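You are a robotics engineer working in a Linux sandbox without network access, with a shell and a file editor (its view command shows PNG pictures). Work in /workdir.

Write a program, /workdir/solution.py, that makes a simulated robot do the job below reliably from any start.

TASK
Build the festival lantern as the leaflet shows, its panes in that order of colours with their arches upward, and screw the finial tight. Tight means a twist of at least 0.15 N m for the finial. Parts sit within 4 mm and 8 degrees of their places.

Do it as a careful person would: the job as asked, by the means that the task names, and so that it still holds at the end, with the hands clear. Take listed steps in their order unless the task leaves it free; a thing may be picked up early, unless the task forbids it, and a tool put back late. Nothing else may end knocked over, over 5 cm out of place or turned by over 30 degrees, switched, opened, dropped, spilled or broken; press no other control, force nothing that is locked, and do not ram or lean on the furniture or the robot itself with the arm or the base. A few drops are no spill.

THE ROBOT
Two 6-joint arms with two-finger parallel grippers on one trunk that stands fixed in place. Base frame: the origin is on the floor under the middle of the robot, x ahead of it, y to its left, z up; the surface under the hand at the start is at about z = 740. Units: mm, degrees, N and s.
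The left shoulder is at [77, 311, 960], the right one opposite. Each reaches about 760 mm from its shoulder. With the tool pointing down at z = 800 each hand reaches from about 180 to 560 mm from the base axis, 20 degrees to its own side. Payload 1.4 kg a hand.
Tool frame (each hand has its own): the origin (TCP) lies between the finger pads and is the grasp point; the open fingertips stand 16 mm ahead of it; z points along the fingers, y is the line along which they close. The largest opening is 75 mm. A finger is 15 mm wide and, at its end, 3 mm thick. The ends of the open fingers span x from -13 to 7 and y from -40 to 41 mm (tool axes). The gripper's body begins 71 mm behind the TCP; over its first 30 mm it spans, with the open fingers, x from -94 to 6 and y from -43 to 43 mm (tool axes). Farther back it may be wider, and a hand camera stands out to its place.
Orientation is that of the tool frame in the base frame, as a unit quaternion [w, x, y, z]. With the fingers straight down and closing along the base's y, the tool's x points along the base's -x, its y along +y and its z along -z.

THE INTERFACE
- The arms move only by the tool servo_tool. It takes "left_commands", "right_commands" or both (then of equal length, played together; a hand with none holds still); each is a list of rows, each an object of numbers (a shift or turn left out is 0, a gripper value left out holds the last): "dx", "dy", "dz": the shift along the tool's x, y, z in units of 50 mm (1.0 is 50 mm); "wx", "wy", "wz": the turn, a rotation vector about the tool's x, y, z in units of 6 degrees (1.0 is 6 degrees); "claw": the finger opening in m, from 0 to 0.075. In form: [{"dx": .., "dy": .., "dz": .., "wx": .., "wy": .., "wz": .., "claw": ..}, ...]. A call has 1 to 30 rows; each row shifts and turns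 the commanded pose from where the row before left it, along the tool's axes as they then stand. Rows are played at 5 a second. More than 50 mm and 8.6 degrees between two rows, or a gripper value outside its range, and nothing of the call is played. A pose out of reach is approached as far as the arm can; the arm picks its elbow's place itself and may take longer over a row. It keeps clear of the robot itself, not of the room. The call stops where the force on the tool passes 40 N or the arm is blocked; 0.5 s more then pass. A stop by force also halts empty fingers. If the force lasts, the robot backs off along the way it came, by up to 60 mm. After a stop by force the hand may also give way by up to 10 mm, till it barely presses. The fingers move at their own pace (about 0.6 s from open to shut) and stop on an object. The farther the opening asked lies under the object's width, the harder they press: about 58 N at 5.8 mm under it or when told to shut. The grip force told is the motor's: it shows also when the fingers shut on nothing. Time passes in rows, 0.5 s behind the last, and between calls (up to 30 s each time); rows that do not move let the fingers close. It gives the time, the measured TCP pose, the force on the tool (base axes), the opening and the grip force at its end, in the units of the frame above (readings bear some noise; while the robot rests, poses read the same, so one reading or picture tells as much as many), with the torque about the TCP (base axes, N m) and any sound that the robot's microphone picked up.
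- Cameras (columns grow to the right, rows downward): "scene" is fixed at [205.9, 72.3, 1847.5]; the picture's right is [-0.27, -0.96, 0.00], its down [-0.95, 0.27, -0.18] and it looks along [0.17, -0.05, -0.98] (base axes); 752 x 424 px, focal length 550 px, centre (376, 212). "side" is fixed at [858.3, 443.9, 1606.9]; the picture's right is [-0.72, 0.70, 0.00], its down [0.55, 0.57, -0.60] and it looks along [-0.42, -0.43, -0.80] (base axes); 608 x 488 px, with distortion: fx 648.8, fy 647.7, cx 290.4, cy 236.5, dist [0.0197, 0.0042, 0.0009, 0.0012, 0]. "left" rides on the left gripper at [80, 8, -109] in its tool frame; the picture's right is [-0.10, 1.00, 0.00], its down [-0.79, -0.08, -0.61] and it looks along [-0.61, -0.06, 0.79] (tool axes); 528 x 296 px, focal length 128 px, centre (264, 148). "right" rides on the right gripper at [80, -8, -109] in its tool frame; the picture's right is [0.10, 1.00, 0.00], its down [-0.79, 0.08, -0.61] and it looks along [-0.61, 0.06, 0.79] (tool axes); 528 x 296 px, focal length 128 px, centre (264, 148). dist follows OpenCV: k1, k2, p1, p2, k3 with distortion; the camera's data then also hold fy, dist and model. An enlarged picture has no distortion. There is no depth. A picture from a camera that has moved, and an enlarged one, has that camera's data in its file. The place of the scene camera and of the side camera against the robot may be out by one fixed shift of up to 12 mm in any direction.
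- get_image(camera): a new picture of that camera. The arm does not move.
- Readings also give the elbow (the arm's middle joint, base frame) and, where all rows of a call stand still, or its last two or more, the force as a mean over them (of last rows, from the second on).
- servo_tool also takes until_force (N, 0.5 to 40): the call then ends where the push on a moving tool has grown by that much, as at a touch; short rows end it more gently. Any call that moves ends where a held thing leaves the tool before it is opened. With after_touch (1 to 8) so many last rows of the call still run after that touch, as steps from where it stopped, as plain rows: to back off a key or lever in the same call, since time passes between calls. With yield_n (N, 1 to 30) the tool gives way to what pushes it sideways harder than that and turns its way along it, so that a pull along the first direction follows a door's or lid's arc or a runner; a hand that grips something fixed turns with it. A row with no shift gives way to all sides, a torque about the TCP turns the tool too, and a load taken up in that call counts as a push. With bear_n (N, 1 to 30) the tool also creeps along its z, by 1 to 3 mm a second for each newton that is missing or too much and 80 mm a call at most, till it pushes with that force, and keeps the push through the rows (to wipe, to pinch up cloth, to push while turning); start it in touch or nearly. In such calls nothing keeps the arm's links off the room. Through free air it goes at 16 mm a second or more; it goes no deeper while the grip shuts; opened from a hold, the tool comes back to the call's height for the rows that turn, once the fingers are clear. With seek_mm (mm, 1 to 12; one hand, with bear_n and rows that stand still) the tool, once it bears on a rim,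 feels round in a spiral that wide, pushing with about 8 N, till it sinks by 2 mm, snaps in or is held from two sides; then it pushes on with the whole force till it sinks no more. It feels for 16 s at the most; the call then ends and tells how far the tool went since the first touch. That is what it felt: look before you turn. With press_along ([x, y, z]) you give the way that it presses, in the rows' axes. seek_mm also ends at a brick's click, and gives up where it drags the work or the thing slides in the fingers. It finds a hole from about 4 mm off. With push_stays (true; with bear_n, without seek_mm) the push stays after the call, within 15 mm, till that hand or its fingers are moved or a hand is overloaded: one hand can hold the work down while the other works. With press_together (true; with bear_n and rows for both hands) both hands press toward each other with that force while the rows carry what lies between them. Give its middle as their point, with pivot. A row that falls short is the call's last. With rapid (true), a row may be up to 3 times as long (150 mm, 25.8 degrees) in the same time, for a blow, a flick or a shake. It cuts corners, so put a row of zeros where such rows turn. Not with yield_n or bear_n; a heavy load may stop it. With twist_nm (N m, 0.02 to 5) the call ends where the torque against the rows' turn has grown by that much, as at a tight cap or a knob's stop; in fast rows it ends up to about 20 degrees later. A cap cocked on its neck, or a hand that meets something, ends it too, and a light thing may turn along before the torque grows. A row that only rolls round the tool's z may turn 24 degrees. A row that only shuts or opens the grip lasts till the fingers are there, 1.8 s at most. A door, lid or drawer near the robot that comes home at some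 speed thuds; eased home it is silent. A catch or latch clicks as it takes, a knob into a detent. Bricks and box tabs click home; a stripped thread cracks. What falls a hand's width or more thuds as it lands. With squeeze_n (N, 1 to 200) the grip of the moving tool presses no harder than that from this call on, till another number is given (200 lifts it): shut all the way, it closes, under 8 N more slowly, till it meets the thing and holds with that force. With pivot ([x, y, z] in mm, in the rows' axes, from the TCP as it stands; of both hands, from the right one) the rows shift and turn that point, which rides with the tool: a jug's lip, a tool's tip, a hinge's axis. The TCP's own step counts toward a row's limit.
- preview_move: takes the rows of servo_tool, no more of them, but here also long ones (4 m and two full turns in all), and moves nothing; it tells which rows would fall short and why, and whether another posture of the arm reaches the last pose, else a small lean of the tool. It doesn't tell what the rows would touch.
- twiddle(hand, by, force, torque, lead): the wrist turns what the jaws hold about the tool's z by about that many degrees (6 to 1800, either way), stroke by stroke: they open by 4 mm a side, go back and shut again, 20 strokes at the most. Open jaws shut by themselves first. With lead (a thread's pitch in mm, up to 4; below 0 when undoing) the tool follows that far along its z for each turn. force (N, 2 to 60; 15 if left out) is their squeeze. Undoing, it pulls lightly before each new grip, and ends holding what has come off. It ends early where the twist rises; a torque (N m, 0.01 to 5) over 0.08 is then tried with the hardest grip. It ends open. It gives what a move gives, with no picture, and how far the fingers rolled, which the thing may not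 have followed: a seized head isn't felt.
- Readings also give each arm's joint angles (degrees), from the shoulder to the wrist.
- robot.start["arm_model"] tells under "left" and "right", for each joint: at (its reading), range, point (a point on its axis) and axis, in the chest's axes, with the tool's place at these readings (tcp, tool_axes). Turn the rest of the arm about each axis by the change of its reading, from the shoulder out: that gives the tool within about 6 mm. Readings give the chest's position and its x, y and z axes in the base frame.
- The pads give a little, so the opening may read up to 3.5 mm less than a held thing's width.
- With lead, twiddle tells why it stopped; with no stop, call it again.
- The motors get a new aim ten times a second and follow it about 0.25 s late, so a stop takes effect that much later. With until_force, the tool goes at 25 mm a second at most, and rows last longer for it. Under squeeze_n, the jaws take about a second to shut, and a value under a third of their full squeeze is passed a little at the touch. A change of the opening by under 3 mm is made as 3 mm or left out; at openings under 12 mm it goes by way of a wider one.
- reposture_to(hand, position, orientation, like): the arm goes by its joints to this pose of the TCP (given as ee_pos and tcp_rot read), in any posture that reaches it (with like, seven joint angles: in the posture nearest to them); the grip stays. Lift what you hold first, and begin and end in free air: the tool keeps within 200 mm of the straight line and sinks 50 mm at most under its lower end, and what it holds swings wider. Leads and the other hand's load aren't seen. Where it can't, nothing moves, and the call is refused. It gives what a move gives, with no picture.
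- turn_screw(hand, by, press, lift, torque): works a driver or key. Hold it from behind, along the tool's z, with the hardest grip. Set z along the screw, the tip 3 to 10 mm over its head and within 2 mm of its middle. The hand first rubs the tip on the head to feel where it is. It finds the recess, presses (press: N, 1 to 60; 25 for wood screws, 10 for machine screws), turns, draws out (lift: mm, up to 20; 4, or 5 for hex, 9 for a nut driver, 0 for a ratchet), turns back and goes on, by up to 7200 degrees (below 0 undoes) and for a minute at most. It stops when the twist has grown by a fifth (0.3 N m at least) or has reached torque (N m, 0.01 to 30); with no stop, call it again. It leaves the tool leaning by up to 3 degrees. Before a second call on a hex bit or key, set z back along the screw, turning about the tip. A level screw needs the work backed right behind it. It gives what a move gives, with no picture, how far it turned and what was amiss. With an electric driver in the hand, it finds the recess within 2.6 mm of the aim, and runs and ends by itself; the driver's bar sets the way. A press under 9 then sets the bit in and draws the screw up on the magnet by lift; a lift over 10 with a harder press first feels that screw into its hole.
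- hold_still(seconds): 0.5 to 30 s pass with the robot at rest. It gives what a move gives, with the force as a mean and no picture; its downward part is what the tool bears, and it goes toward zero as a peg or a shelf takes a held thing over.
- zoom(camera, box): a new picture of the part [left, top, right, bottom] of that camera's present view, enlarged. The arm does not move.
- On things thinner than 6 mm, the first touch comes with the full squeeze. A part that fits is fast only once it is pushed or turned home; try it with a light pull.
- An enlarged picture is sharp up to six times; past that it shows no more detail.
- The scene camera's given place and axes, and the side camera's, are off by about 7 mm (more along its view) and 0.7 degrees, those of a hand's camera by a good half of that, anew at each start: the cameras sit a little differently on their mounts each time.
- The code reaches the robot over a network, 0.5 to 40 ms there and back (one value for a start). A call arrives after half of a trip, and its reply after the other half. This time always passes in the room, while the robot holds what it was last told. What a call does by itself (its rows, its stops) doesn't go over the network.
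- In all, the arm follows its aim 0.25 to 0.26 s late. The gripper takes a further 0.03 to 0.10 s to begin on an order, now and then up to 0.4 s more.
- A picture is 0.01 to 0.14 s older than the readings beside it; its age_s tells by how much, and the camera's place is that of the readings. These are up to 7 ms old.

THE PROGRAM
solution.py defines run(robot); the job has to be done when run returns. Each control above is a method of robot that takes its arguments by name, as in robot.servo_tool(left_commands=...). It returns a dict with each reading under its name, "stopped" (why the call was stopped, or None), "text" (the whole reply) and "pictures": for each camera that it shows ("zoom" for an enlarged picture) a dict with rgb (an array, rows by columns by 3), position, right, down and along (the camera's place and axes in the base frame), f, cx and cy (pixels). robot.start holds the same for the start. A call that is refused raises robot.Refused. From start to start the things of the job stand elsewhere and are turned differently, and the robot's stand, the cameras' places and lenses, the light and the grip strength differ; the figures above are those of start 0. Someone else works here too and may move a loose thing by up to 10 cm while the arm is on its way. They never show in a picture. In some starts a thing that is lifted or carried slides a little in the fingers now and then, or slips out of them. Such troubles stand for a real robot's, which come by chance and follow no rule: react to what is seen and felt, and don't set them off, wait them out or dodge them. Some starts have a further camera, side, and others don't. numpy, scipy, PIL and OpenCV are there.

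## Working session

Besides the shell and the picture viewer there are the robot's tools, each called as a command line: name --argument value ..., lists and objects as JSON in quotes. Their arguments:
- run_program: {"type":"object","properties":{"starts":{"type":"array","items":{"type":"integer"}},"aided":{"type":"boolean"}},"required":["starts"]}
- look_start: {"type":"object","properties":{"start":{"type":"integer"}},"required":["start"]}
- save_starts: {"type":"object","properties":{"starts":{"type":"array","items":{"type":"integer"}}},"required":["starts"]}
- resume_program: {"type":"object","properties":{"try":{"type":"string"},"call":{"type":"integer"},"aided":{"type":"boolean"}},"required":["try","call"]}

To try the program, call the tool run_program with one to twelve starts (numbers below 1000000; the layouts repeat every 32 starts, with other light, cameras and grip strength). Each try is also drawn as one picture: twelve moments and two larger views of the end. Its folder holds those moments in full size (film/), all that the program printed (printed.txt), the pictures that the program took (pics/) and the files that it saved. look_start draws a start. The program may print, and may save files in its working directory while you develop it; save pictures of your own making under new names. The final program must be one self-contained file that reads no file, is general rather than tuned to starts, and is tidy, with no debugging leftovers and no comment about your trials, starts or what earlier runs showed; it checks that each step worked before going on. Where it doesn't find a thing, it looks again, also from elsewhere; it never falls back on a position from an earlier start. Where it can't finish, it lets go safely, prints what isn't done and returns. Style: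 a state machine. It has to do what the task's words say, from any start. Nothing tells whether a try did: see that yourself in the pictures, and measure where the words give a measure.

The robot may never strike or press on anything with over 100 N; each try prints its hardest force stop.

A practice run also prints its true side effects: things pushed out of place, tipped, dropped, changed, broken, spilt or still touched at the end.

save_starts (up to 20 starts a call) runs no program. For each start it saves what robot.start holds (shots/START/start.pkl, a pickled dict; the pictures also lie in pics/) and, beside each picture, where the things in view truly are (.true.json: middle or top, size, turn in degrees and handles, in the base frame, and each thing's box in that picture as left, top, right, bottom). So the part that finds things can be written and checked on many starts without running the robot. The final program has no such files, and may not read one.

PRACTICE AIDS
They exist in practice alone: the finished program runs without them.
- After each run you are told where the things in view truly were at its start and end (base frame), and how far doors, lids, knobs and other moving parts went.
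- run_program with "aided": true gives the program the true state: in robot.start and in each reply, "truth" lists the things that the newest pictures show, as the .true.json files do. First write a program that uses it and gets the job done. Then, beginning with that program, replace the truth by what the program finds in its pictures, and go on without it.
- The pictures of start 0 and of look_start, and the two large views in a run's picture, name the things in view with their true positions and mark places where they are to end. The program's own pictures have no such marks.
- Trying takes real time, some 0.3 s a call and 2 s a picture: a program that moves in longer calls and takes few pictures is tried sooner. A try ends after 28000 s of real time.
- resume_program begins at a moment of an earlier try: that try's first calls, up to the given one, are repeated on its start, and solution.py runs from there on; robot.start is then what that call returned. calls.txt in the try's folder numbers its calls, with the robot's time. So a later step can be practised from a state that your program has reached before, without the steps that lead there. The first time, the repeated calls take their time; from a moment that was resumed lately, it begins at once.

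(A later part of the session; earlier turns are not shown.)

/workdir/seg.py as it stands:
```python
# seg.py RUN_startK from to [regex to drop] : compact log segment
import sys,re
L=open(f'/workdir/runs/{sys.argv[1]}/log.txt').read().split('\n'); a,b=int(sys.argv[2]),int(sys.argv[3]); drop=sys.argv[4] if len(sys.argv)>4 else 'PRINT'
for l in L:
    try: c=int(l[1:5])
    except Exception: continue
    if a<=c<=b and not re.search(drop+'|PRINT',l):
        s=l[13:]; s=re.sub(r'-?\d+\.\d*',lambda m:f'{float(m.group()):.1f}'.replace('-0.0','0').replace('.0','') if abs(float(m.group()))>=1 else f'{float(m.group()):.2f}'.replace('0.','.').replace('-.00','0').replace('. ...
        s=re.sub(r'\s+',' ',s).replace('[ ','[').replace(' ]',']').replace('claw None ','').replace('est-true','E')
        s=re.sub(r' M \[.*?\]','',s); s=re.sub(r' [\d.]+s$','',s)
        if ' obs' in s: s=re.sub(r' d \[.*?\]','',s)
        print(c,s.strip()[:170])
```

run_program --starts '[64,65,66,67,68,69,70,71,72,73,74,75]' --aided true

```text
start 64: the program ran to its end; ended at 2158 s after 1841 calls; force stops 0; side effects: none; picture: runs/043_start64/film.png
truly, at the start (base frame, mm): lantern pillar middle [365.0, 115.0, 802.0], turned -90.0 degrees; lantern pane middle [365.0, 242.0, 792.0], turned -90.0 degrees; lantern pillar middle [440.0, 115.0, 802.0], turned -90.0 degrees; lantern pane middle [440.0, 322.0, 792.0], turned -90.0 degrees; lantern pillar middle [515.0, 115.0, 802.0], turned -90.0 degrees; lantern pane middle [440.0, 242.0, 792.0], turned -90.0 degrees; lantern pillar middle [365.0, 170.0, 802.0], turned -90.0 degrees; lantern pane middle [515.0, 322.0, 792.0], turned -90.0 degrees; lantern pillar middle [440.0, 170.0, 802.0], turned -90.0 degrees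; lantern pane middle [515.0, 242.0, 792.0], turned -90.0 degrees; lantern pillar middle [515.0, 170.0, 802.0], turned -90.0 degrees; lantern pane middle [365.0, 322.0, 792.0], turned -90.0 degrees; candle holder middle [579.0, 41.0, 757.0], turned 87.0 degrees; battery candle middle [244.0, -191.0, 766.0], turned -164.0 degrees; roof ring middle [480.0, -230.0, 755.0], turned -90.0 degrees; lantern dome middle [413.0, -434.0, 794.0], turned 62.0 degrees
truly, at the end (base frame, mm): lantern pillar middle [407.0, -72.0, 818.0], turned -103.0 degrees; lantern pane middle [413.0, 65.0, 751.0], turned 134.0 degrees; lantern pillar middle [108.0, -188.0, 53.0], turned 158.0 degrees; lantern pane middle [521.0, -39.0, 808.0], turned 90.0 degrees; lantern pillar middle [465.0, 27.0, 818.0], turned -142.0 degrees; lantern pane middle [434.0, -89.0, 808.0], turned -30.0 degrees; lantern pillar middle [464.0, -105.0, 818.0], turned -99.0 degrees; lantern pane middle [515.0, 322.0, 792.0], turned -90.0 degrees; lantern pillar middle [522.0, -6.0, 818.0], turned 90.0 degrees; lantern pane middle [515.0, 242.0, 792.0], turned -90.0 degrees; lantern pillar middle [408.0, -6.0, 818.0], turned -63.0 degrees; lantern pane middle [393.0, 111.0, 772.0], turned 166.0 degrees; candle holder middle [465.0, -39.0, 773.0], turned 92.0 degrees; battery candle middle [465.0, -39.0, 799.0], turned -112.0 degrees; roof ring middle [480.0, -230.0, 755.0], turned -90.0 degrees; lantern dome middle [413.0, -434.0, 794.0], turned 62.0 degrees

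start 65: the program ran to its end; ended at 1138 s after 982 calls; force stops 0; side effects: none; picture: runs/043_start65/film.png
truly, at the start (base frame, mm): lantern pillar middle [365.0, 165.0, 802.0], turned -90.0 degrees; lantern pane middle [365.0, 292.0, 792.0], turned -90.0 degrees; lantern pillar middle [440.0, 165.0, 802.0], turned -90.0 degrees; lantern pane middle [440.0, 372.0, 792.0], turned -90.0 degrees; lantern pillar middle [515.0, 165.0, 802.0], turned -90.0 degrees; lantern pane middle [440.0, 292.0, 792.0], turned -90.0 degrees; lantern pillar middle [365.0, 220.0, 802.0], turned -90.0 degrees; lantern pane middle [515.0, 372.0, 792.0], turned -90.0 degrees; lantern pillar middle [440.0, 220.0, 802.0], turned -90.0 degrees; lantern pane middle [515.0, 292.0, 792.0], turned -90.0 degrees; lantern pillar middle [515.0, 220.0, 802.0], turned -90.0 degrees; lantern pane middle [365.0, 372.0, 792.0], turned -90.0 degrees; candle holder middle [267.0, -12.0, 757.0], turned 90.0 degrees; battery candle middle [245.0, -304.0, 770.0], turned -90.0 degrees; roof ring middle [519.0, -204.0, 755.0], turned 5.0 degrees; lantern dome middle [474.0, -363.0, 794.0], turned -86.0 degrees
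truly, at the end (base frame, mm): lantern pillar middle [546.0, -120.0, 757.0], turned -119.0 degrees; lantern pane middle [365.0, 292.0, 792.0], turned -90.0 degrees; lantern pillar middle [498.0, 4.0, 779.0], turned -12.0 degrees; lantern pane middle [440.0, 372.0, 792.0], turned -90.0 degrees; lantern pillar middle [515.0, 165.0, 802.0], turned -90.0 degrees; lantern pane middle [440.0, 292.0, 792.0], turned -90.0 degrees; lantern pillar middle [412.0, -16.0, 818.0], turned -133.0 degrees; lantern pane middle [515.0, 372.0, 792.0], turned -90.0 degrees; lantern pillar middle [455.0, -111.0, 757.0], turned -115.0 degrees; lantern pane middle [515.0, 292.0, 792.0], turned -90.0 degrees; lantern pillar middle [515.0, 220.0, 802.0], turned -90.0 degrees; lantern pane middle [365.0, 372.0, 792.0], turned -90.0 degrees; candle holder middle [469.0, 16.0, 773.0], turned 21.0 degrees; battery candle middle [469.0, 17.0, 799.0], turned 152.0 degrees; roof ring middle [519.0, -204.0, 755.0], turned 5.0 degrees; lantern dome middle [474.0, -363.0, 794.0], turned -86.0 degrees
Not done: pillar, pillar, pillar, pillar, pillar, pink, green, blue, blue, green, pink, ring, dome, bead, finial

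start 66: the program ran to its end; ended at 1508 s after 1287 calls; force stops 0; side effects: lantern pillar0 on the floor; lantern pillar4 on the floor; lantern pillar0 is still touched; picture: runs/043_start66/film.png
truly, at the start (base frame, mm): lantern pillar middle [365.0, 65.0, 802.0], turned -90.0 degrees; lantern pane middle [365.0, 192.0, 792.0], turned -90.0 degrees; lantern pillar middle [440.0, 65.0, 802.0], turned -90.0 degrees; lantern pane middle [440.0, 272.0, 792.0], turned -90.0 degrees; lantern pillar middle [515.0, 65.0, 802.0], turned -90.0 degrees; lantern pane middle [440.0, 192.0, 792.0], turned -90.0 degrees; lantern pillar middle [365.0, 120.0, 802.0], turned -90.0 degrees; lantern pane middle [515.0, 272.0, 792.0], turned -90.0 degrees; lantern pillar middle [440.0, 120.0, 802.0], turned -90.0 degrees; lantern pane middle [515.0, 192.0, 792.0], turned -90.0 degrees; lantern pillar middle [515.0, 120.0, 802.0], turned -90.0 degrees; lantern pane middle [365.0, 272.0, 792.0], turned -90.0 degrees; candle holder middle [329.0, -5.0, 757.0], turned 96.0 degrees; battery candle middle [245.0, -17.0, 770.0], turned -35.0 degrees; roof ring middle [455.0, -347.0, 755.0], turned -90.0 degrees; lantern dome middle [481.0, -522.0, 790.0], turned 107.0 degrees
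truly, at the end (base frame, mm): lantern pillar middle [156.0, 1.0, 79.0], turned -33.0 degrees; lantern pane middle [365.0, 192.0, 792.0], turned -90.0 degrees; lantern pillar middle [522.0, -47.0, 818.0], turned -120.0 degrees; lantern pane middle [440.0, 272.0, 792.0], turned -90.0 degrees; lantern pillar middle [465.0, -14.0, 818.0], turned -98.0 degrees; lantern pane middle [440.0, 192.0, 792.0], turned -90.0 degrees; lantern pillar middle [465.0, -146.0, 818.0], turned -91.0 degrees; lantern pane middle [515.0, 272.0, 792.0], turned -90.0 degrees; lantern pillar middle [230.0, -231.0, 8.0], turned 33.0 degrees; lantern pane middle [515.0, 192.0, 792.0], turned -90.0 degrees; lantern pillar middle [408.0, -47.0, 818.0], turned -130.0 degrees; lantern pane middle [365.0, 272.0, 792.0], turned -90.0 degrees; candle holder middle [465.0, -80.0, 773.0], turned -151.0 degrees; battery candle middle [465.0, -81.0, 799.0], turned -105.0 degrees; roof ring middle [455.0, -347.0, 755.0], turned -90.0 degrees; lantern dome middle [453.0, -563.0, 785.0], turned 110.0 degrees
Not done: pink, green, blue, blue, green, pink, ring, dome, bead, finial

start 67: the program ran to its end; ended at 1909 s after 1942 calls; force stops 0; side effects: lantern pane2 is still touched; picture: runs/043_start67/film.png
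truly, at the start (base frame, mm): lantern pillar middle [465.0, 215.0, 802.0], turned -90.0 degrees; lantern pane middle [465.0, 342.0, 792.0], turned -90.0 degrees; lantern pillar middle [540.0, 215.0, 802.0], turned -90.0 degrees; lantern pane middle [540.0, 422.0, 792.0], turned -90.0 degrees; lantern pillar middle [615.0, 215.0, 802.0], turned -90.0 degrees; lantern pane middle [540.0, 342.0, 792.0], turned -90.0 degrees; lantern pillar middle [465.0, 270.0, 802.0], turned -90.0 degrees; lantern pane middle [615.0, 422.0, 792.0], turned -90.0 degrees; lantern pillar middle [540.0, 270.0, 802.0], turned -90.0 degrees; lantern pane middle [615.0, 342.0, 792.0], turned -90.0 degrees; lantern pillar middle [615.0, 270.0, 802.0], turned -90.0 degrees; lantern pane middle [465.0, 422.0, 792.0], turned -90.0 degrees; candle holder middle [434.0, 47.0, 757.0], turned 87.0 degrees; battery candle middle [351.0, -155.0, 771.0], turned 16.0 degrees; roof ring middle [517.0, -179.0, 755.0], turned -14.0 degrees; lantern dome middle [454.0, -382.0, 790.0], turned 48.0 degrees
truly, at the end (base frame, mm): lantern pillar middle [635.0, 38.0, 818.0], turned -28.0 degrees; lantern pane middle [527.0, 166.0, 751.0], turned -57.0 degrees; lantern pillar middle [577.0, 8.0, 818.0], turned -121.0 degrees; lantern pane middle [636.0, 71.0, 808.0], turned -92.0 degrees; lantern pillar middle [521.0, 43.0, 818.0], turned 142.0 degrees; lantern pane middle [610.0, 114.0, 828.0], turned 148.0 degrees; lantern pillar middle [664.0, 168.0, 762.0], turned 112.0 degrees; lantern pane middle [607.0, 22.0, 808.0], turned -152.0 degrees; lantern pillar middle [582.0, 140.0, 818.0], turned -18.0 degrees; lantern pane middle [522.0, 77.0, 808.0], turned 88.0 degrees; lantern pillar middle [591.0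, 102.0, 778.0], turned -95.0 degrees; lantern pane middle [549.0, 26.0, 808.0], turned 148.0 degrees; candle holder middle [579.0, 73.0, 773.0], turned 78.0 degrees; battery candle middle [580.0, 74.0, 799.0], turned 53.0 degrees; roof ring middle [519.0, -179.0, 755.0], turned -14.0 degrees; lantern dome middle [455.0, -383.0, 789.0], turned 46.0 degrees

start 68: the program ran to its end; ended at 1570 s after 1531 calls; force stops 0; side effects: none; picture: runs/043_start68/film.png
truly, at the start (base frame, mm): lantern pillar middle [365.0, 115.0, 802.0], turned -90.0 degrees; lantern pane middle [365.0, 242.0, 792.0], turned -90.0 degrees; lantern pillar middle [440.0, 115.0, 802.0], turned -90.0 degrees; lantern pane middle [440.0, 322.0, 792.0], turned -90.0 degrees; lantern pillar middle [515.0, 115.0, 802.0], turned -90.0 degrees; lantern pane middle [440.0, 242.0, 792.0], turned -90.0 degrees; lantern pillar middle [365.0, 170.0, 802.0], turned -90.0 degrees; lantern pane middle [515.0, 322.0, 792.0], turned -90.0 degrees; lantern pillar middle [440.0, 170.0, 802.0], turned -90.0 degrees; lantern pane middle [515.0, 242.0, 792.0], turned -90.0 degrees; lantern pillar middle [515.0, 170.0, 802.0], turned -90.0 degrees; lantern pane middle [365.0, 322.0, 792.0], turned -90.0 degrees; candle holder middle [339.0, 14.0, 757.0], turned 61.0 degrees; battery candle middle [344.0, -77.0, 775.0], turned 105.0 degrees; roof ring middle [520.0, -244.0, 755.0], turned 17.0 degrees; lantern dome middle [431.0, -427.0, 794.0], turned -45.0 degrees
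truly, at the end (base frame, mm): lantern pillar middle [523.0, -62.0, 818.0], turned -117.0 degrees; lantern pane middle [496.0, -80.0, 808.0], turned -150.0 degrees; lantern pillar middle [524.0, 4.0, 818.0], turned -117.0 degrees; lantern pane middle [522.0, -28.0, 808.0], turned 90.0 degrees; lantern pillar middle [467.0, 37.0, 818.0], turned -129.0 degrees; lantern pane middle [495.0, 19.0, 808.0], turned -30.0 degrees; lantern pillar middle [466.0, -95.0, 818.0], turned -136.0 degrees; lantern pane middle [437.0, 23.0, 808.0], turned -150.0 degrees; lantern pillar middle [409.0, -62.0, 818.0], turned -124.0 degrees; lantern pane middle [407.0, -28.0, 808.0], turned -90.0 degrees; lantern pillar middle [410.0, 4.0, 818.0], turned -138.0 degrees; lantern pane middle [438.0, -78.0, 808.0], turned 150.0 degrees; candle holder middle [467.0, -29.0, 773.0], turned -178.0 degrees; battery candle middle [467.0, -29.0, 799.0], turned -167.0 degrees; roof ring middle [467.0, -28.0, 861.0], turned 30.0 degrees; lantern dome middle [470.0, -25.0, 909.0], turned -27.0 degrees
Not done: finial

start 69: the program ran to its end; ended at 878 s after 692 calls; force stops 0; side effects: none; picture: runs/043_start69/film.png
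truly, at the start (base frame, mm): lantern pillar middle [365.0, 165.0, 802.0], turned -90.0 degrees; lantern pane middle [365.0, 292.0, 792.0], turned -90.0 degrees; lantern pillar middle [440.0, 165.0, 802.0], turned -90.0 degrees; lantern pane middle [440.0, 372.0, 792.0], turned -90.0 degrees; lantern pillar middle [515.0, 165.0, 802.0], turned -90.0 degrees; lantern pane middle [440.0, 292.0, 792.0], turned -90.0 degrees; lantern pillar middle [365.0, 220.0, 802.0], turned -90.0 degrees; lantern pane middle [515.0, 372.0, 792.0], turned -90.0 degrees; lantern pillar middle [440.0, 220.0, 802.0], turned -90.0 degrees; lantern pane middle [515.0, 292.0, 792.0], turned -90.0 degrees; lantern pillar middle [515.0, 220.0, 802.0], turned -90.0 degrees; lantern pane middle [365.0, 372.0, 792.0], turned -90.0 degrees; candle holder middle [267.0, 27.0, 757.0], turned 140.0 degrees; battery candle middle [440.0, -426.0, 766.0], turned -103.0 degrees; roof ring middle [331.0, -213.0, 755.0], turned 163.0 degrees; lantern dome middle [524.0, -290.0, 794.0], turned -109.0 degrees
truly, at the end (base frame, mm): lantern pillar middle [522.0, -13.0, 818.0], turned -122.0 degrees; lantern pane middle [365.0, 292.0, 792.0], turned -90.0 degrees; lantern pillar middle [523.0, 53.0, 818.0], turned 48.0 degrees; lantern pane middle [440.0, 372.0, 792.0], turned -90.0 degrees; lantern pillar middle [465.0, 86.0, 818.0], turned -103.0 degrees; lantern pane middle [440.0, 292.0, 792.0], turned -90.0 degrees; lantern pillar middle [465.0, -46.0, 818.0], turned -120.0 degrees; lantern pane middle [515.0, 372.0, 792.0], turned -90.0 degrees; lantern pillar middle [408.0, -13.0, 818.0], turned 171.0 degrees; lantern pane middle [515.0, 292.0, 792.0], turned -90.0 degrees; lantern pillar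 middle [408.0, 53.0, 818.0], turned -130.0 degrees; lantern pane middle [365.0, 372.0, 792.0], turned -90.0 degrees; candle holder middle [465.0, 20.0, 773.0], turned 15.0 degrees; battery candle middle [465.0, 21.0, 799.0], turned 57.0 degrees; roof ring middle [331.0, -213.0, 755.0], turned 163.0 degrees; lantern dome middle [524.0, -290.0, 794.0], turned -109.0 degrees
Not done: pink, green, blue, blue, green, pink, ring, dome, bead, finial

start 70: the program ran to its end; ended at 515 s after 540 calls; force stops 0; side effects: lantern pane3 is still touched; picture: runs/043_start70/film.png
truly, at the start (base frame, mm): lantern pillar middle [415.0, 165.0, 802.0], turned -90.0 degrees; lantern pane middle [415.0, 292.0, 792.0], turned -90.0 degrees; lantern pillar middle [490.0, 165.0, 802.0], turned -90.0 degrees; lantern pane middle [490.0, 372.0, 792.0], turned -90.0 degrees; lantern pillar middle [565.0, 165.0, 802.0], turned -90.0 degrees; lantern pane middle [490.0, 292.0, 792.0], turned -90.0 degrees; lantern pillar middle [415.0, 220.0, 802.0], turned -90.0 degrees; lantern pane middle [565.0, 372.0, 792.0], turned -90.0 degrees; lantern pillar middle [490.0, 220.0, 802.0], turned -90.0 degrees; lantern pane middle [565.0, 292.0, 792.0], turned -90.0 degrees; lantern pillar middle [565.0, 220.0, 802.0], turned -90.0 degrees; lantern pane middle [415.0, 372.0, 792.0], turned -90.0 degrees; candle holder middle [305.0, 78.0, 754.0], turned -59.0 degrees; battery candle middle [376.0, -472.0, 766.0], turned -148.0 degrees; roof ring middle [556.0, -171.0, 755.0], turned 170.0 degrees; lantern dome middle [593.0, -416.0, 791.0], turned -159.0 degrees
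truly, at the end (base frame, mm): lantern pillar middle [572.0, -13.0, 818.0], turned -120.0 degrees; lantern pane middle [415.0, 292.0, 792.0], turned -90.0 degrees; lantern pillar middle [572.0, 53.0, 818.0], turned -120.0 degrees; lantern pane middle [490.0, 372.0, 792.0], turned -90.0 degrees; lantern pillar middle [515.0, 86.0, 818.0], turned -110.0 degrees; lantern pane middle [490.0, 292.0, 792.0], turned -90.0 degrees; lantern pillar middle [515.0, -46.0, 818.0], turned -130.0 degrees; lantern pane middle [540.0, -21.0, 819.0], turned -149.0 degrees; lantern pillar middle [458.0, -13.0, 818.0], turned -130.0 degrees; lantern pane middle [565.0, 292.0, 792.0], turned -90.0 degrees; lantern pillar middle [458.0, 53.0, 818.0], turned -129.0 degrees; lantern pane middle [415.0, 372.0, 792.0], turned -90.0 degrees; candle holder middle [515.0, 21.0, 773.0], turned -146.0 degrees; battery candle middle [515.0, 21.0, 799.0], turned -100.0 degrees; roof ring middle [556.0, -171.0, 755.0], turned 169.0 degrees; lantern dome middle [593.0, -416.0, 791.0], turned -159.0 degrees
Not done: pink, green, blue, blue, green, pink, ring, dome, bead, finial

start 71: the program ran to its end; ended at 1871 s after 1734 calls; force stops 0; side effects: none; picture: runs/043_start71/film.png
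truly, at the start (base frame, mm): lantern pillar middle [415.0, 65.0, 802.0], turned -90.0 degrees; lantern pane middle [415.0, 192.0, 792.0], turned -90.0 degrees; lantern pillar middle [490.0, 65.0, 802.0], turned -90.0 degrees; lantern pane middle [490.0, 272.0, 792.0], turned -90.0 degrees; lantern pillar middle [565.0, 65.0, 802.0], turned -90.0 degrees; lantern pane middle [490.0, 192.0, 792.0], turned -90.0 degrees; lantern pillar middle [415.0, 120.0, 802.0], turned -90.0 degrees; lantern pane middle [565.0, 272.0, 792.0], turned -90.0 degrees; lantern pillar middle [490.0, 120.0, 802.0], turned -90.0 degrees; lantern pane middle [565.0, 192.0, 792.0], turned -90.0 degrees; lantern pillar middle [565.0, 120.0, 802.0], turned -90.0 degrees; lantern pane middle [415.0, 272.0, 792.0], turned -90.0 degrees; candle holder middle [504.0, -482.0, 757.0], turned 40.0 degrees; battery candle middle [325.0, -13.0, 775.0], turned -143.0 degrees; roof ring middle [514.0, -318.0, 755.0], turned 90.0 degrees; lantern dome middle [633.0, -473.0, 794.0], turned 87.0 degrees
truly, at the end (base frame, mm): lantern pillar middle [573.0, -113.0, 818.0], turned -123.0 degrees; lantern pane middle [545.0, -129.0, 808.0], turned -150.0 degrees; lantern pillar middle [574.0, -47.0, 818.0], turned -124.0 degrees; lantern pane middle [573.0, -80.0, 808.0], turned -91.0 degrees; lantern pillar middle [517.0, -14.0, 818.0], turned -121.0 degrees; lantern pane middle [545.0, -30.0, 808.0], turned -30.0 degrees; lantern pillar middle [515.0, -145.0, 818.0], turned -125.0 degrees; lantern pane middle [489.0, -31.0, 808.0], turned -150.0 degrees; lantern pillar middle [459.0, -112.0, 818.0], turned -120.0 degrees; lantern pane middle [461.0, -79.0, 808.0], turned -90.0 degrees; lantern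 pillar middle [459.0, -46.0, 818.0], turned -118.0 degrees; lantern pane middle [488.0, -129.0, 808.0], turned -30.0 degrees; candle holder middle [516.0, -80.0, 773.0], turned 66.0 degrees; battery candle middle [516.0, -80.0, 799.0], turned 40.0 degrees; roof ring middle [516.0, -79.0, 861.0], turned 89.0 degrees; lantern dome middle [515.0, -80.0, 905.0], turned 127.0 degrees
The finial is tight: 0.25 N m.
The lantern is built.

start 72: the program ran to its end; ended at 976 s after 758 calls; force stops 0; side effects: none; picture: runs/043_start72/film.png
truly, at the start (base frame, mm): lantern pillar middle [365.0, 65.0, 802.0], turned -90.0 degrees; lantern pane middle [365.0, 192.0, 792.0], turned -90.0 degrees; lantern pillar middle [440.0, 65.0, 802.0], turned -90.0 degrees; lantern pane middle [440.0, 272.0, 792.0], turned -90.0 degrees; lantern pillar middle [515.0, 65.0, 802.0], turned -90.0 degrees; lantern pane middle [440.0, 192.0, 792.0], turned -90.0 degrees; lantern pillar middle [365.0, 120.0, 802.0], turned -90.0 degrees; lantern pane middle [515.0, 272.0, 792.0], turned -90.0 degrees; lantern pillar middle [440.0, 120.0, 802.0], turned -90.0 degrees; lantern pane middle [515.0, 192.0, 792.0], turned -90.0 degrees; lantern pillar middle [515.0, 120.0, 802.0], turned -90.0 degrees; lantern pane middle [365.0, 272.0, 792.0], turned -90.0 degrees; candle holder middle [258.0, -29.0, 755.0], turned 122.0 degrees; battery candle middle [287.0, -147.0, 775.0], turned 168.0 degrees; roof ring middle [480.0, -280.0, 755.0], turned -90.0 degrees; lantern dome middle [314.0, -394.0, 794.0], turned 98.0 degrees
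truly, at the end (base frame, mm): lantern pillar middle [523.0, -113.0, 818.0], turned -84.0 degrees; lantern pane middle [365.0, 192.0, 792.0], turned -90.0 degrees; lantern pillar middle [523.0, -47.0, 818.0], turned 108.0 degrees; lantern pane middle [440.0, 272.0, 792.0], turned -90.0 degrees; lantern pillar middle [465.0, -14.0, 818.0], turned -55.0 degrees; lantern pane middle [440.0, 192.0, 792.0], turned -90.0 degrees; lantern pillar middle [465.0, -146.0, 818.0], turned -130.0 degrees; lantern pane middle [515.0, 272.0, 792.0], turned -90.0 degrees; lantern pillar middle [409.0, -113.0, 818.0], turned -38.0 degrees; lantern pane middle [515.0, 192.0, 792.0], turned -90.0 degrees; lantern pillar middle [408.0, -47.0, 818.0], turned -140.0 degrees; lantern pane middle [365.0, 272.0, 792.0], turned -90.0 degrees; candle holder middle [465.0, -80.0, 773.0], turned 39.0 degrees; battery candle middle [465.0, -81.0, 799.0], turned -96.0 degrees; roof ring middle [480.0, -280.0, 755.0], turned -90.0 degrees; lantern dome middle [314.0, -394.0, 794.0], turned 98.0 degrees
Not done: pink, green, blue, blue, green, pink, ring, dome, bead, finial

start 73: the program ran to its end; ended at 906 s after 808 calls; force stops 0; side effects: none; picture: runs/043_start73/film.png
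truly, at the start (base frame, mm): lantern pillar middle [315.0, 115.0, 802.0], turned -90.0 degrees; lantern pane middle [315.0, 242.0, 792.0], turned -90.0 degrees; lantern pillar middle [390.0, 115.0, 802.0], turned -90.0 degrees; lantern pane middle [390.0, 322.0, 792.0], turned -90.0 degrees; lantern pillar middle [465.0, 115.0, 802.0], turned -90.0 degrees; lantern pane middle [390.0, 242.0, 792.0], turned -90.0 degrees; lantern pillar middle [315.0, 170.0, 802.0], turned -90.0 degrees; lantern pane middle [465.0, 322.0, 792.0], turned -90.0 degrees; lantern pillar middle [390.0, 170.0, 802.0], turned -90.0 degrees; lantern pane middle [465.0, 242.0, 792.0], turned -90.0 degrees; lantern pillar middle [465.0, 170.0, 802.0], turned -90.0 degrees; lantern pane middle [315.0, 322.0, 792.0], turned -90.0 degrees; candle holder middle [241.0, -38.0, 757.0], turned 87.0 degrees; battery candle middle [200.0, -336.0, 771.0], turned 48.0 degrees; roof ring middle [357.0, -230.0, 755.0], turned 98.0 degrees; lantern dome middle [422.0, -401.0, 794.0], turned 175.0 degrees
truly, at the end (base frame, mm): lantern pillar middle [473.0, -63.0, 818.0], turned -120.0 degrees; lantern pane middle [445.0, -79.0, 808.0], turned -150.0 degrees; lantern pillar middle [472.0, 3.0, 818.0], turned -116.0 degrees; lantern pane middle [474.0, -29.0, 808.0], turned 90.0 degrees; lantern pillar middle [415.0, 36.0, 818.0], turned -126.0 degrees; lantern pane middle [431.0, 282.0, 751.0], turned -6.0 degrees; lantern pillar middle [415.0, -96.0, 818.0], turned -122.0 degrees; lantern pane middle [490.0, 259.0, 758.0], turned 173.0 degrees; lantern pillar middle [358.0, -63.0, 818.0], turned -130.0 degrees; lantern pane middle [358.0, -31.0, 808.0], turned -90.0 degrees; lantern pillar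 middle [358.0, 3.0, 818.0], turned -110.0 degrees; lantern pane middle [387.0, -80.0, 808.0], turned 150.0 degrees; candle holder middle [415.0, -30.0, 773.0], turned 42.0 degrees; battery candle middle [415.0, -29.0, 799.0], turned -15.0 degrees; roof ring middle [357.0, -230.0, 755.0], turned 98.0 degrees; lantern dome middle [422.0, -401.0, 794.0], turned 175.0 degrees
Not done: blue, pink, ring, dome, bead, finial

start 74: the program ran to its end; ended at 1489 s after 1332 calls; force stops 0; side effects: none; picture: runs/043_start74/film.png
truly, at the start (base frame, mm): lantern pillar middle [365.0, 115.0, 802.0], turned -90.0 degrees; lantern pane middle [365.0, 242.0, 792.0], turned -90.0 degrees; lantern pillar middle [440.0, 115.0, 802.0], turned -90.0 degrees; lantern pane middle [440.0, 322.0, 792.0], turned -90.0 degrees; lantern pillar middle [515.0, 115.0, 802.0], turned -90.0 degrees; lantern pane middle [440.0, 242.0, 792.0], turned -90.0 degrees; lantern pillar middle [365.0, 170.0, 802.0], turned -90.0 degrees; lantern pane middle [515.0, 322.0, 792.0], turned -90.0 degrees; lantern pillar middle [440.0, 170.0, 802.0], turned -90.0 degrees; lantern pane middle [515.0, 242.0, 792.0], turned -90.0 degrees; lantern pillar middle [515.0, 170.0, 802.0], turned -90.0 degrees; lantern pane middle [365.0, 322.0, 792.0], turned -90.0 degrees; candle holder middle [306.0, 84.0, 757.0], turned 64.0 degrees; battery candle middle [295.0, -74.0, 775.0], turned 139.0 degrees; roof ring middle [480.0, -230.0, 755.0], turned -90.0 degrees; lantern dome middle [600.0, -399.0, 792.0], turned 149.0 degrees
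truly, at the end (base frame, mm): lantern pillar middle [523.0, -64.0, 818.0], turned -125.0 degrees; lantern pane middle [494.0, -79.0, 808.0], turned -151.0 degrees; lantern pillar middle [523.0, 2.0, 818.0], turned -121.0 degrees; lantern pane middle [521.0, -31.0, 808.0], turned 90.0 degrees; lantern pillar middle [466.0, 36.0, 818.0], turned -122.0 degrees; lantern pane middle [494.0, 18.0, 808.0], turned -30.0 degrees; lantern pillar middle [465.0, -96.0, 818.0], turned -122.0 degrees; lantern pane middle [437.0, 19.0, 808.0], turned -150.0 degrees; lantern pillar middle [408.0, -63.0, 818.0], turned -125.0 degrees; lantern pane middle [410.0, -29.0, 808.0], turned -90.0 degrees; lantern pillar middle [409.0, 3.0, 818.0], turned -119.0 degrees; lantern pane middle [437.0, -78.0, 808.0], turned 150.0 degrees; candle holder middle [465.0, -30.0, 773.0], turned 6.0 degrees; battery candle middle [465.0, -30.0, 799.0], turned -152.0 degrees; roof ring middle [465.0, -30.0, 861.0], turned -91.0 degrees; lantern dome middle [465.0, -31.0, 905.0], turned 153.0 degrees
The finial is tight: 0.27 N m.
The lantern is built.

start 75: the program ran to its end; ended at 545 s after 517 calls; force stops 0; side effects: none; picture: runs/043_start75/film.png
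truly, at the start (base frame, mm): lantern pillar middle [415.0, 165.0, 802.0], turned -90.0 degrees; lantern pane middle [415.0, 292.0, 792.0], turned -90.0 degrees; lantern pillar middle [490.0, 165.0, 802.0], turned -90.0 degrees; lantern pane middle [490.0, 372.0, 792.0], turned -90.0 degrees; lantern pillar middle [565.0, 165.0, 802.0], turned -90.0 degrees; lantern pane middle [490.0, 292.0, 792.0], turned -90.0 degrees; lantern pillar middle [415.0, 220.0, 802.0], turned -90.0 degrees; lantern pane middle [565.0, 372.0, 792.0], turned -90.0 degrees; lantern pillar middle [490.0, 220.0, 802.0], turned -90.0 degrees; lantern pane middle [565.0, 292.0, 792.0], turned -90.0 degrees; lantern pillar middle [565.0, 220.0, 802.0], turned -90.0 degrees; lantern pane middle [415.0, 372.0, 792.0], turned -90.0 degrees; candle holder middle [304.0, -38.0, 754.0], turned -35.0 degrees; battery candle middle [385.0, -404.0, 771.0], turned 54.0 degrees; roof ring middle [569.0, -205.0, 755.0], turned -70.0 degrees; lantern dome middle [622.0, -410.0, 791.0], turned 9.0 degrees
truly, at the end (base frame, mm): lantern pillar middle [572.0, -13.0, 818.0], turned -120.0 degrees; lantern pane middle [415.0, 292.0, 792.0], turned -90.0 degrees; lantern pillar middle [573.0, 53.0, 818.0], turned -120.0 degrees; lantern pane middle [490.0, 372.0, 792.0], turned -90.0 degrees; lantern pillar middle [515.0, 86.0, 818.0], turned -121.0 degrees; lantern pane middle [490.0, 292.0, 792.0], turned -90.0 degrees; lantern pillar middle [515.0, -46.0, 818.0], turned -130.0 degrees; lantern pane middle [565.0, 372.0, 792.0], turned -90.0 degrees; lantern pillar middle [458.0, -13.0, 818.0], turned -129.0 degrees; lantern pane middle [565.0, 292.0, 792.0], turned -90.0 degrees; lantern pillar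 middle [458.0, 53.0, 818.0], turned -129.0 degrees; lantern pane middle [415.0, 372.0, 792.0], turned -90.0 degrees; candle holder middle [515.0, 21.0, 773.0], turned 49.0 degrees; battery candle middle [515.0, 21.0, 799.0], turned 153.0 degrees; roof ring middle [569.0, -205.0, 755.0], turned -70.0 degrees; lantern dome middle [622.0, -410.0, 791.0], turned 9.0 degrees
Not done: pink, green, blue, blue, green, pink, ring, dome, bead, finial
```

```bash
cd /workdir; python3 st.py 043 "" 900
```

```text
043_start64 [1841 2157.6] E hol F hol E can F can F <170 fetch right arm was stopped: stopped in row 5 (right hand): held thing> E pil F <190 fetch left arm was stopped: stopped in row 2 (left hand): held thing l> E pil F pil F pil F pil F pil F pil F pil F **DROP516 (517 heard: thud) (519 heard: thud) S519 E pin pin F **DROP549 E gre F <682 fit green does not go in> DOUBT712 gre E S720 E gre E S742 E gre F E pil F DOUBT856 pil E S864 <917 search pillar is not to be seen> E S925 <976 search pillar is not to be seen> pil E S984 <1036 search pillar is not to be seen> SKIP pil F <1054 fetch fingers have missed pillar> E pil F <1075 fetch fingers have missed pillar> E pil F <1093 fetch fingers have missed pillar> E pil F <1120 fetch pillar is not to be seen in hand> E pil F DOUBT1191 pil E S1199 <1252 search pillar is not to be seen> E S1260 <1312 search pillar is not to be seen> E S1319 <1370 search pillar is not to
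043_start65 [ 982 1137.6] E hol F hol E can F can F pil F pil F pil F <338 check pillar does not sit in its place> E pil F <349 fetch pillar is not where it was> E pil F DOUBT413 pil E S421 E pil E S442 E pil E S463 E S521 E S579 <631 search pillar is not to be seen> E S637 E S695 E S753 E S811 E S869 E S927 <979 search pillar is not to be seen> GIVEUP FINISH
043_start66 [1287 1508.1] E hol F hol E can F can F **DROP166 (168 heard: thud) S169 <221 search pillar is not to be seen> E S227 E S286 <337 search pillar is not to be seen> E S344 <395 search pillar is not to be seen> E S402 <453 search pillar is not to be seen> E S460 <511 search pillar is not to be seen> SKIP pil F **DROP528 S531 E pil F E pil F pil F pil F **DROP731 (733 heard: thud, thud) S734 E S779 <830 search pillar is not to be seen> E S837 E S881 E S925 E S969 <1020 search pillar is not to be seen> E S1027 <1078 search pillar is not to be seen> SKIP pil F <1093 fetch pillar is not to be seen in hand> **DROP1094 S1097 E pil F E pil F pil F <1228 fetch pillar is not to be seen in hand> pil FINISH
043_start67 [1942 1909.5] E hol F hol E can F can F pil F pil F pil F pil F pil F pil F **DROP483 (484 heard: thud) E gre F (531 heard: thud) gre F **DROP555 (556 heard: thud) S558 E pin F pin F **DROP648 S651 E blu blu blu pin F DOUBT698 gre E S704 E gre E S724 E gre E S745 E S767 E S796 E S827 E S851 E gre F E pil F pil F pil pil NUDGE1049 <1049 nudge no hand can bring pillar to its place> SKIP pil F <1110 check green does not sit in its place> E gre F E blu F blu F blu NUDGE1266 E pin F <1429 fit blue is not to be seen in hand> <1436 carry blue has slid in fingers> blu F <1551 fit blue has slid in fingers> blu F <1606 carry blue has slid in fingers> <1706 fit blue is not to be seen in hand> blu F <1940 fit blue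 does not go in>
043_start68 [1531 1569.8] E hol F hol E can F can F pil F pil F pil F pil F pil F DOUBT450 pil E pil F pin F gre F blu F blu F gre F pin E rin F **DROP864 (865 heard: thud) S867 E rin F rin E dom F **DROP964 E S973 (983 heard: thud) E dom F dom E bea F **DROP1070 S1073 E bea F bea E fin F THREAD <1199 thread finial has not caught thread> THREAD <1260 thread finial has not caught thread> THREAD <1347 reach finial is not on its stud> E fin F THREAD <1418 thread finial has not caught thread> THREAD <1450 thread finial has not caught thread> <1451 recover right arm cannot reach there> <1452 recover right arm cannot reach there> <1453 recover right arm cannot reach there> <1454 recover right arm cannot reach there> <1455 recover right arm cannot reach there> <1456 recover right arm cannot reach there> <1457 recover right arm cannot reach there> <1458 recover right arm cannot reach there> <1459 recover right arm cannot
043_start69 [ 692  877.8] E hol F hol E can F can F pil F pil F **DROP278 S281 E pil F E pil F pil F **DROP419 S422 E pil F <451 fetch left arm was stopped: stopped in row 2 (left hand): held thing l> E pil F pil F **DROP528 S531 E pil F <569 fetch pillar is not to be seen in hand> E pil F pil F pil FINISH
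043_start70 [ 540  513.6] E hol F hol E can F can F pil F pil F pil F pil F pil F pil F <540 fit pink is not to be seen in hand> <540 recover left arm cannot reach there> <540 recover left arm cannot reach there> <540 recover left arm cannot reach there> <540 recover left arm cannot reach there> <540 recover left arm cannot reach there> <540 recover left arm cannot reach there> <540 recover left arm cannot reach there> <540 recover left arm cannot reach there> <540 recover left arm cannot reach there> <540 recover left arm cannot reach there> <540 recover left arm cannot reach there> <540 recover left arm cannot reach there> <540 recover left arm cannot reach there> <540 recover left arm cannot reach there> GIVEUP <540 give_up no free way for left arm> FINISH <540 finish no free way for left arm>
043_start71 [1734 1870.9] E hol F hol E can F can F pil F pil F pil F pil F pil F pil F pin F gre F blu F blu F gre F pin F pin E rin F rin E dom F **DROP922 (923 heard: thud) S925 E dom F dom E bea F bea E fin F E fin F **DROP1110 (1111 heard: thud) S1113 E fin F <1141 fetch finial is not where it was> E fin F THREAD <1229 thread finial has not caught thread> THREAD <1273 thread finial has not caught thread> THREAD <1338 thread finial has slid in fingers> THREAD (1370 heard: thud) <1376 reach finial is not on its stud> E S1382 E fin F THREAD................!  0.25 N m. fin FINISH
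043_start72 [ 758  975.7] E hol F hol E can F **DROP125 S128 E can F can F **DROP207 S210 E pil F <241 fetch pillar is not to be seen in hand> E pil F pil F pil F **DROP393 S396 E pil F pil F **DROP486 S489 E pil F E pil F pil F **DROP608 S611 E pil F E pil F pil F pil FINISH
043_start73 [ 808  906.2] E hol F hol E can F can F pil F pil F pil F pil F pil F pil F pin F gre F **DROP582 E blu F blu F **DROP664 S667 E blu blu F gre F **DROP771 S774 E pin pin F <804 carry hand has no room for blue> <804 plan blue cannot be put anywhere as it is held> <804 plan blue cannot be put anywhere as it is held> <804 plan blue cannot be put anywhere as it is held> <804 plan blue cannot be put anywhere as it is held> <804 plan blue cannot be put anywhere as it is held> <804 plan blue cannot be put anywhere as it is held> <804 plan blue cannot be put anywhere as it is held> <804 plan blue cannot be put anywhere as it is held> <804 plan blue cannot be put anywhere as it is held> <804 plan blue cannot be put anywhere as it is held> <804 plan blue cannot be put anywhere as it is held> <804 plan blue cannot be put anywhere as it is held> <804 plan blue cannot be put anywhere as it is held> GIVEUP FINISH
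043_start74 [1332 1488.5] E hol F hol E can F can F pil F pil F pil F pil F pil F pil F pin F gre F blu F blu F gre F pin E rin F rin E dom F **DROP866 (867 heard: thud) S869 E dom F dom E bea F bea E fin F **DROP1013 S1016 E fin F THREAD................!  0.27 N m. fin FINISH
043_start75 [ 517  545.4] E hol F **DROP64 S67 E hol F <89 fetch holder is not where it was> E S95 E hol F hol E can F can F pil F pil F pil F pil F pil F pil FINISH
```

```bash
cd /workdir
python3 seg.py 043_start68 1160 1202 "obs[0-9]+ l" | cut -c1-200 | head -70
```

```text
1161 finial [-174.2 -49.7 12.9] ax[-57.3 .58] moved [-.13 -.03 .02 .03 -.03 0] sup 80/.68
1162 play l n2 tcp [-184.4 -52 25.7] err [.17 4.2 1.8] .82 F [-1 -1.1 6.7] gap 41
1164 finial [-174.2 -49.7 12.9] ax[-57.3 .66] moved [.01 .01 .04 -.01 .08 0] sup 79/.68
1165 play l n2 tcp [-183.9 -52.2 25.9] err [.28 4.7 2] .88 F [-1.6 2.4 6.3] gap 41
1167 finial [-174.2 -49.9 12.9] ax[-57.3 .61] moved [-.18 -.05 0 .03 -.05 0] sup 78/.69
1168 play l n6 claw 0 {'squeeze_n': 40} tcp [-183.5 -53.4 24.4] err [.73 3.6 .33] .88 F [-1.4 1.4 2.6] gap 25
1169 play l n2 tcp [-181.9 -55.8 25.6] err [1.6 2.4 -1.9] .61 F [-1.1 .80 -.30] gap 25
1170 play l n5 tcp [-181.9 -58.3 40.7] err [1.6 -.23 -4] .37 F [.20 .40 0] gap 25
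1172 finial [-171.4 -54.1 28.7] ax[-57.3 .44] moved [-.43 -.45 -.15 -.03 -.30 0] sup 71/.72
1172 STATE carry finial sb0 rt2931
1174 play l n42 tcp [-8.2 7.6 226.3] err [.70 .68 -4.4] .30 F [-.60 .80 .80] gap 25
1175 play r n20 claw 75 tcp [-140.4 -143.9 195.6] err [-1.9 1.9 1.1] .51 F [-.20 .50 .20] gap 74.8
1177 obs305 r tcp [-140.3 -143 196] sup 600/.68
1179 obs306 r tcp [-140.5 -143.1 196] sup 606/.70
1182 finial [.23 -.99 216.3] ax[-1.4 .30] moved [.14 -.12 -.07 -.05 -1 0] sup 83/.74
1182 dome [1 1.2 111.6] ax[-.56 -.31] | E [-.40 -.05 .60] tilt 0 moved [.16 .10 -.01 .03 -.01 0] sup 112/.75
1182 ring [-.29 .19 106.4] ax[-.28 -.17] | E [-.32 .17 .39] tilt 0 moved [-.08 .10 -.01 .01 .02 0] sup 1/.10
1182 STATE fit finial sb0 rt2963
1183 play l n5 tcp [-7.8 7.6 210.7] err [.97 0 -5.3] .42 F [-.70 -.60 .70] gap 24.8
1186 finial [1.2 .70 201.2] ax[-.56 -.48] moved [.23 -.01 .15 -.03 -.06 0] sup 79/.79
1186 dome [.94 .70 111.6] ax[-.59 -.27] | E [-.53 -.51 .58] tilt 0 moved [-.32 .05 -.02 -.04 -.02 0] sup 165/.60
1186 ring [-.09 -.18 106.4] ax[-.28 -.16] | E [-.12 -.19 .40] tilt 0 moved [.28 -.08 .01 -.01 -.01 0] sup 19/.55
1187 play l n2 tcp [-8.6 7.9 213.2] err [.95 -.17 -5.2] .22 F [.20 -.20 -1.1] gap 24.8
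1190 finial [.63 .58 203.4] ax[-.54 -.58] moved [.06 -.01 .05 -.03 .25 0] sup 86/.75
1190 dome [.86 .59 111.6] ax[-.61 -.22] | E [-.62 -.58 .58] tilt 0 moved [-.10 .08 -.02 -.04 0 0] sup 153/.59
1190 ring [-.04 -.31 106.4] ax[-.28 -.15] | E [-.07 -.32 .41] tilt 0 moved [.08 -.01 .02 -.01 -.01 0] sup 10/.39
1191 play l n2 tcp [-8.5 8.2 209.4] err [.99 -.04 -4.5] .40 F [.60 -.40 -1] gap 24.8
1191 STATE release finial sb0 rt2984
1191 STATE thread finial sb0 rt2984
1192 play r n20 tcp [-277.9 -468.6 248.3] err [-2.6 1.9 -1] .23 F [-.70 .20 .70] gap 74.8
1193 play l n5 tcp [-7.1 8.1 209.4] err [4.1 -3 12.2] 3.3 F [-.10 .90 1.9] gap 24.8
1194 play l n4 tcp [-7.1 8.1 209.4] err [4.1 -3 11.5] 3.2 F [-.40 -.40 3.5] gap 24.8
1195 play l n14 tcp [3.2 12.8 209.2] err [2.7 -.68 3.8] 3.1 F [-.60 -.90 3.5] gap 24.8
1196 play l n3 tcp [3.7 12.6 210.3] err [.61 .12 -4.3] .55 F [.50 .20 -1.1] gap 24.8
1198 finial [.08 -.61 200.6] ax[.70 .60] moved [.12 -.04 .01 .02 -.79 0] sup 61/.82
1198 dome [1.1 1.7 111.6] ax[-.59 -.21] | E [-1.4 .56 -1.4] tilt 1 moved [.20 .34 .03 .02 0 0] sup 50/.27
1198 ring [.19 .43 106.4] ax[-.27 -.12] | E [-.84 .42 .41] tilt 0 moved [-.41 .36 0 -.02 -.02 0] sup 19/.57
1199 play l n22 tcp [-9.9 -2 209.7] err [.89 .69 -6.1] 1 F [-1.5 .50 -1.6] gap 24.8
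1199 SETBACK thread the finial has not caught the thread
1199 STATE recover finial sb1 rt3074
1200 play l n2 tcp [-9.2 -.97 214.2] err [1.2 .66 -6.3] .67 F [.30 .40 -.90] gap 24.8
1201 play l n5 tcp [-9.5 -1.2 232.4] err [1.2 .23 -5.1] .51 F [.40 -1.2 -2.1] gap 24.8
1201 STATE plan finial sb1 rt3080
1201 take l at [-174 -49 13] tilt18 w25.5 c13.5 q[67 63 60 74 96 -114] | put l at [0 1 200] tilt89 w25.5 c4.6 q[38 24 132 -64 87 0]
1201 STATE carry finial sb1 rt3080
1202 play l n14 tcp [-8.6 12 225.4] err [.79 2.3 -8.8] 1.4 F [-.40 .90 -.20] gap 24.8
```

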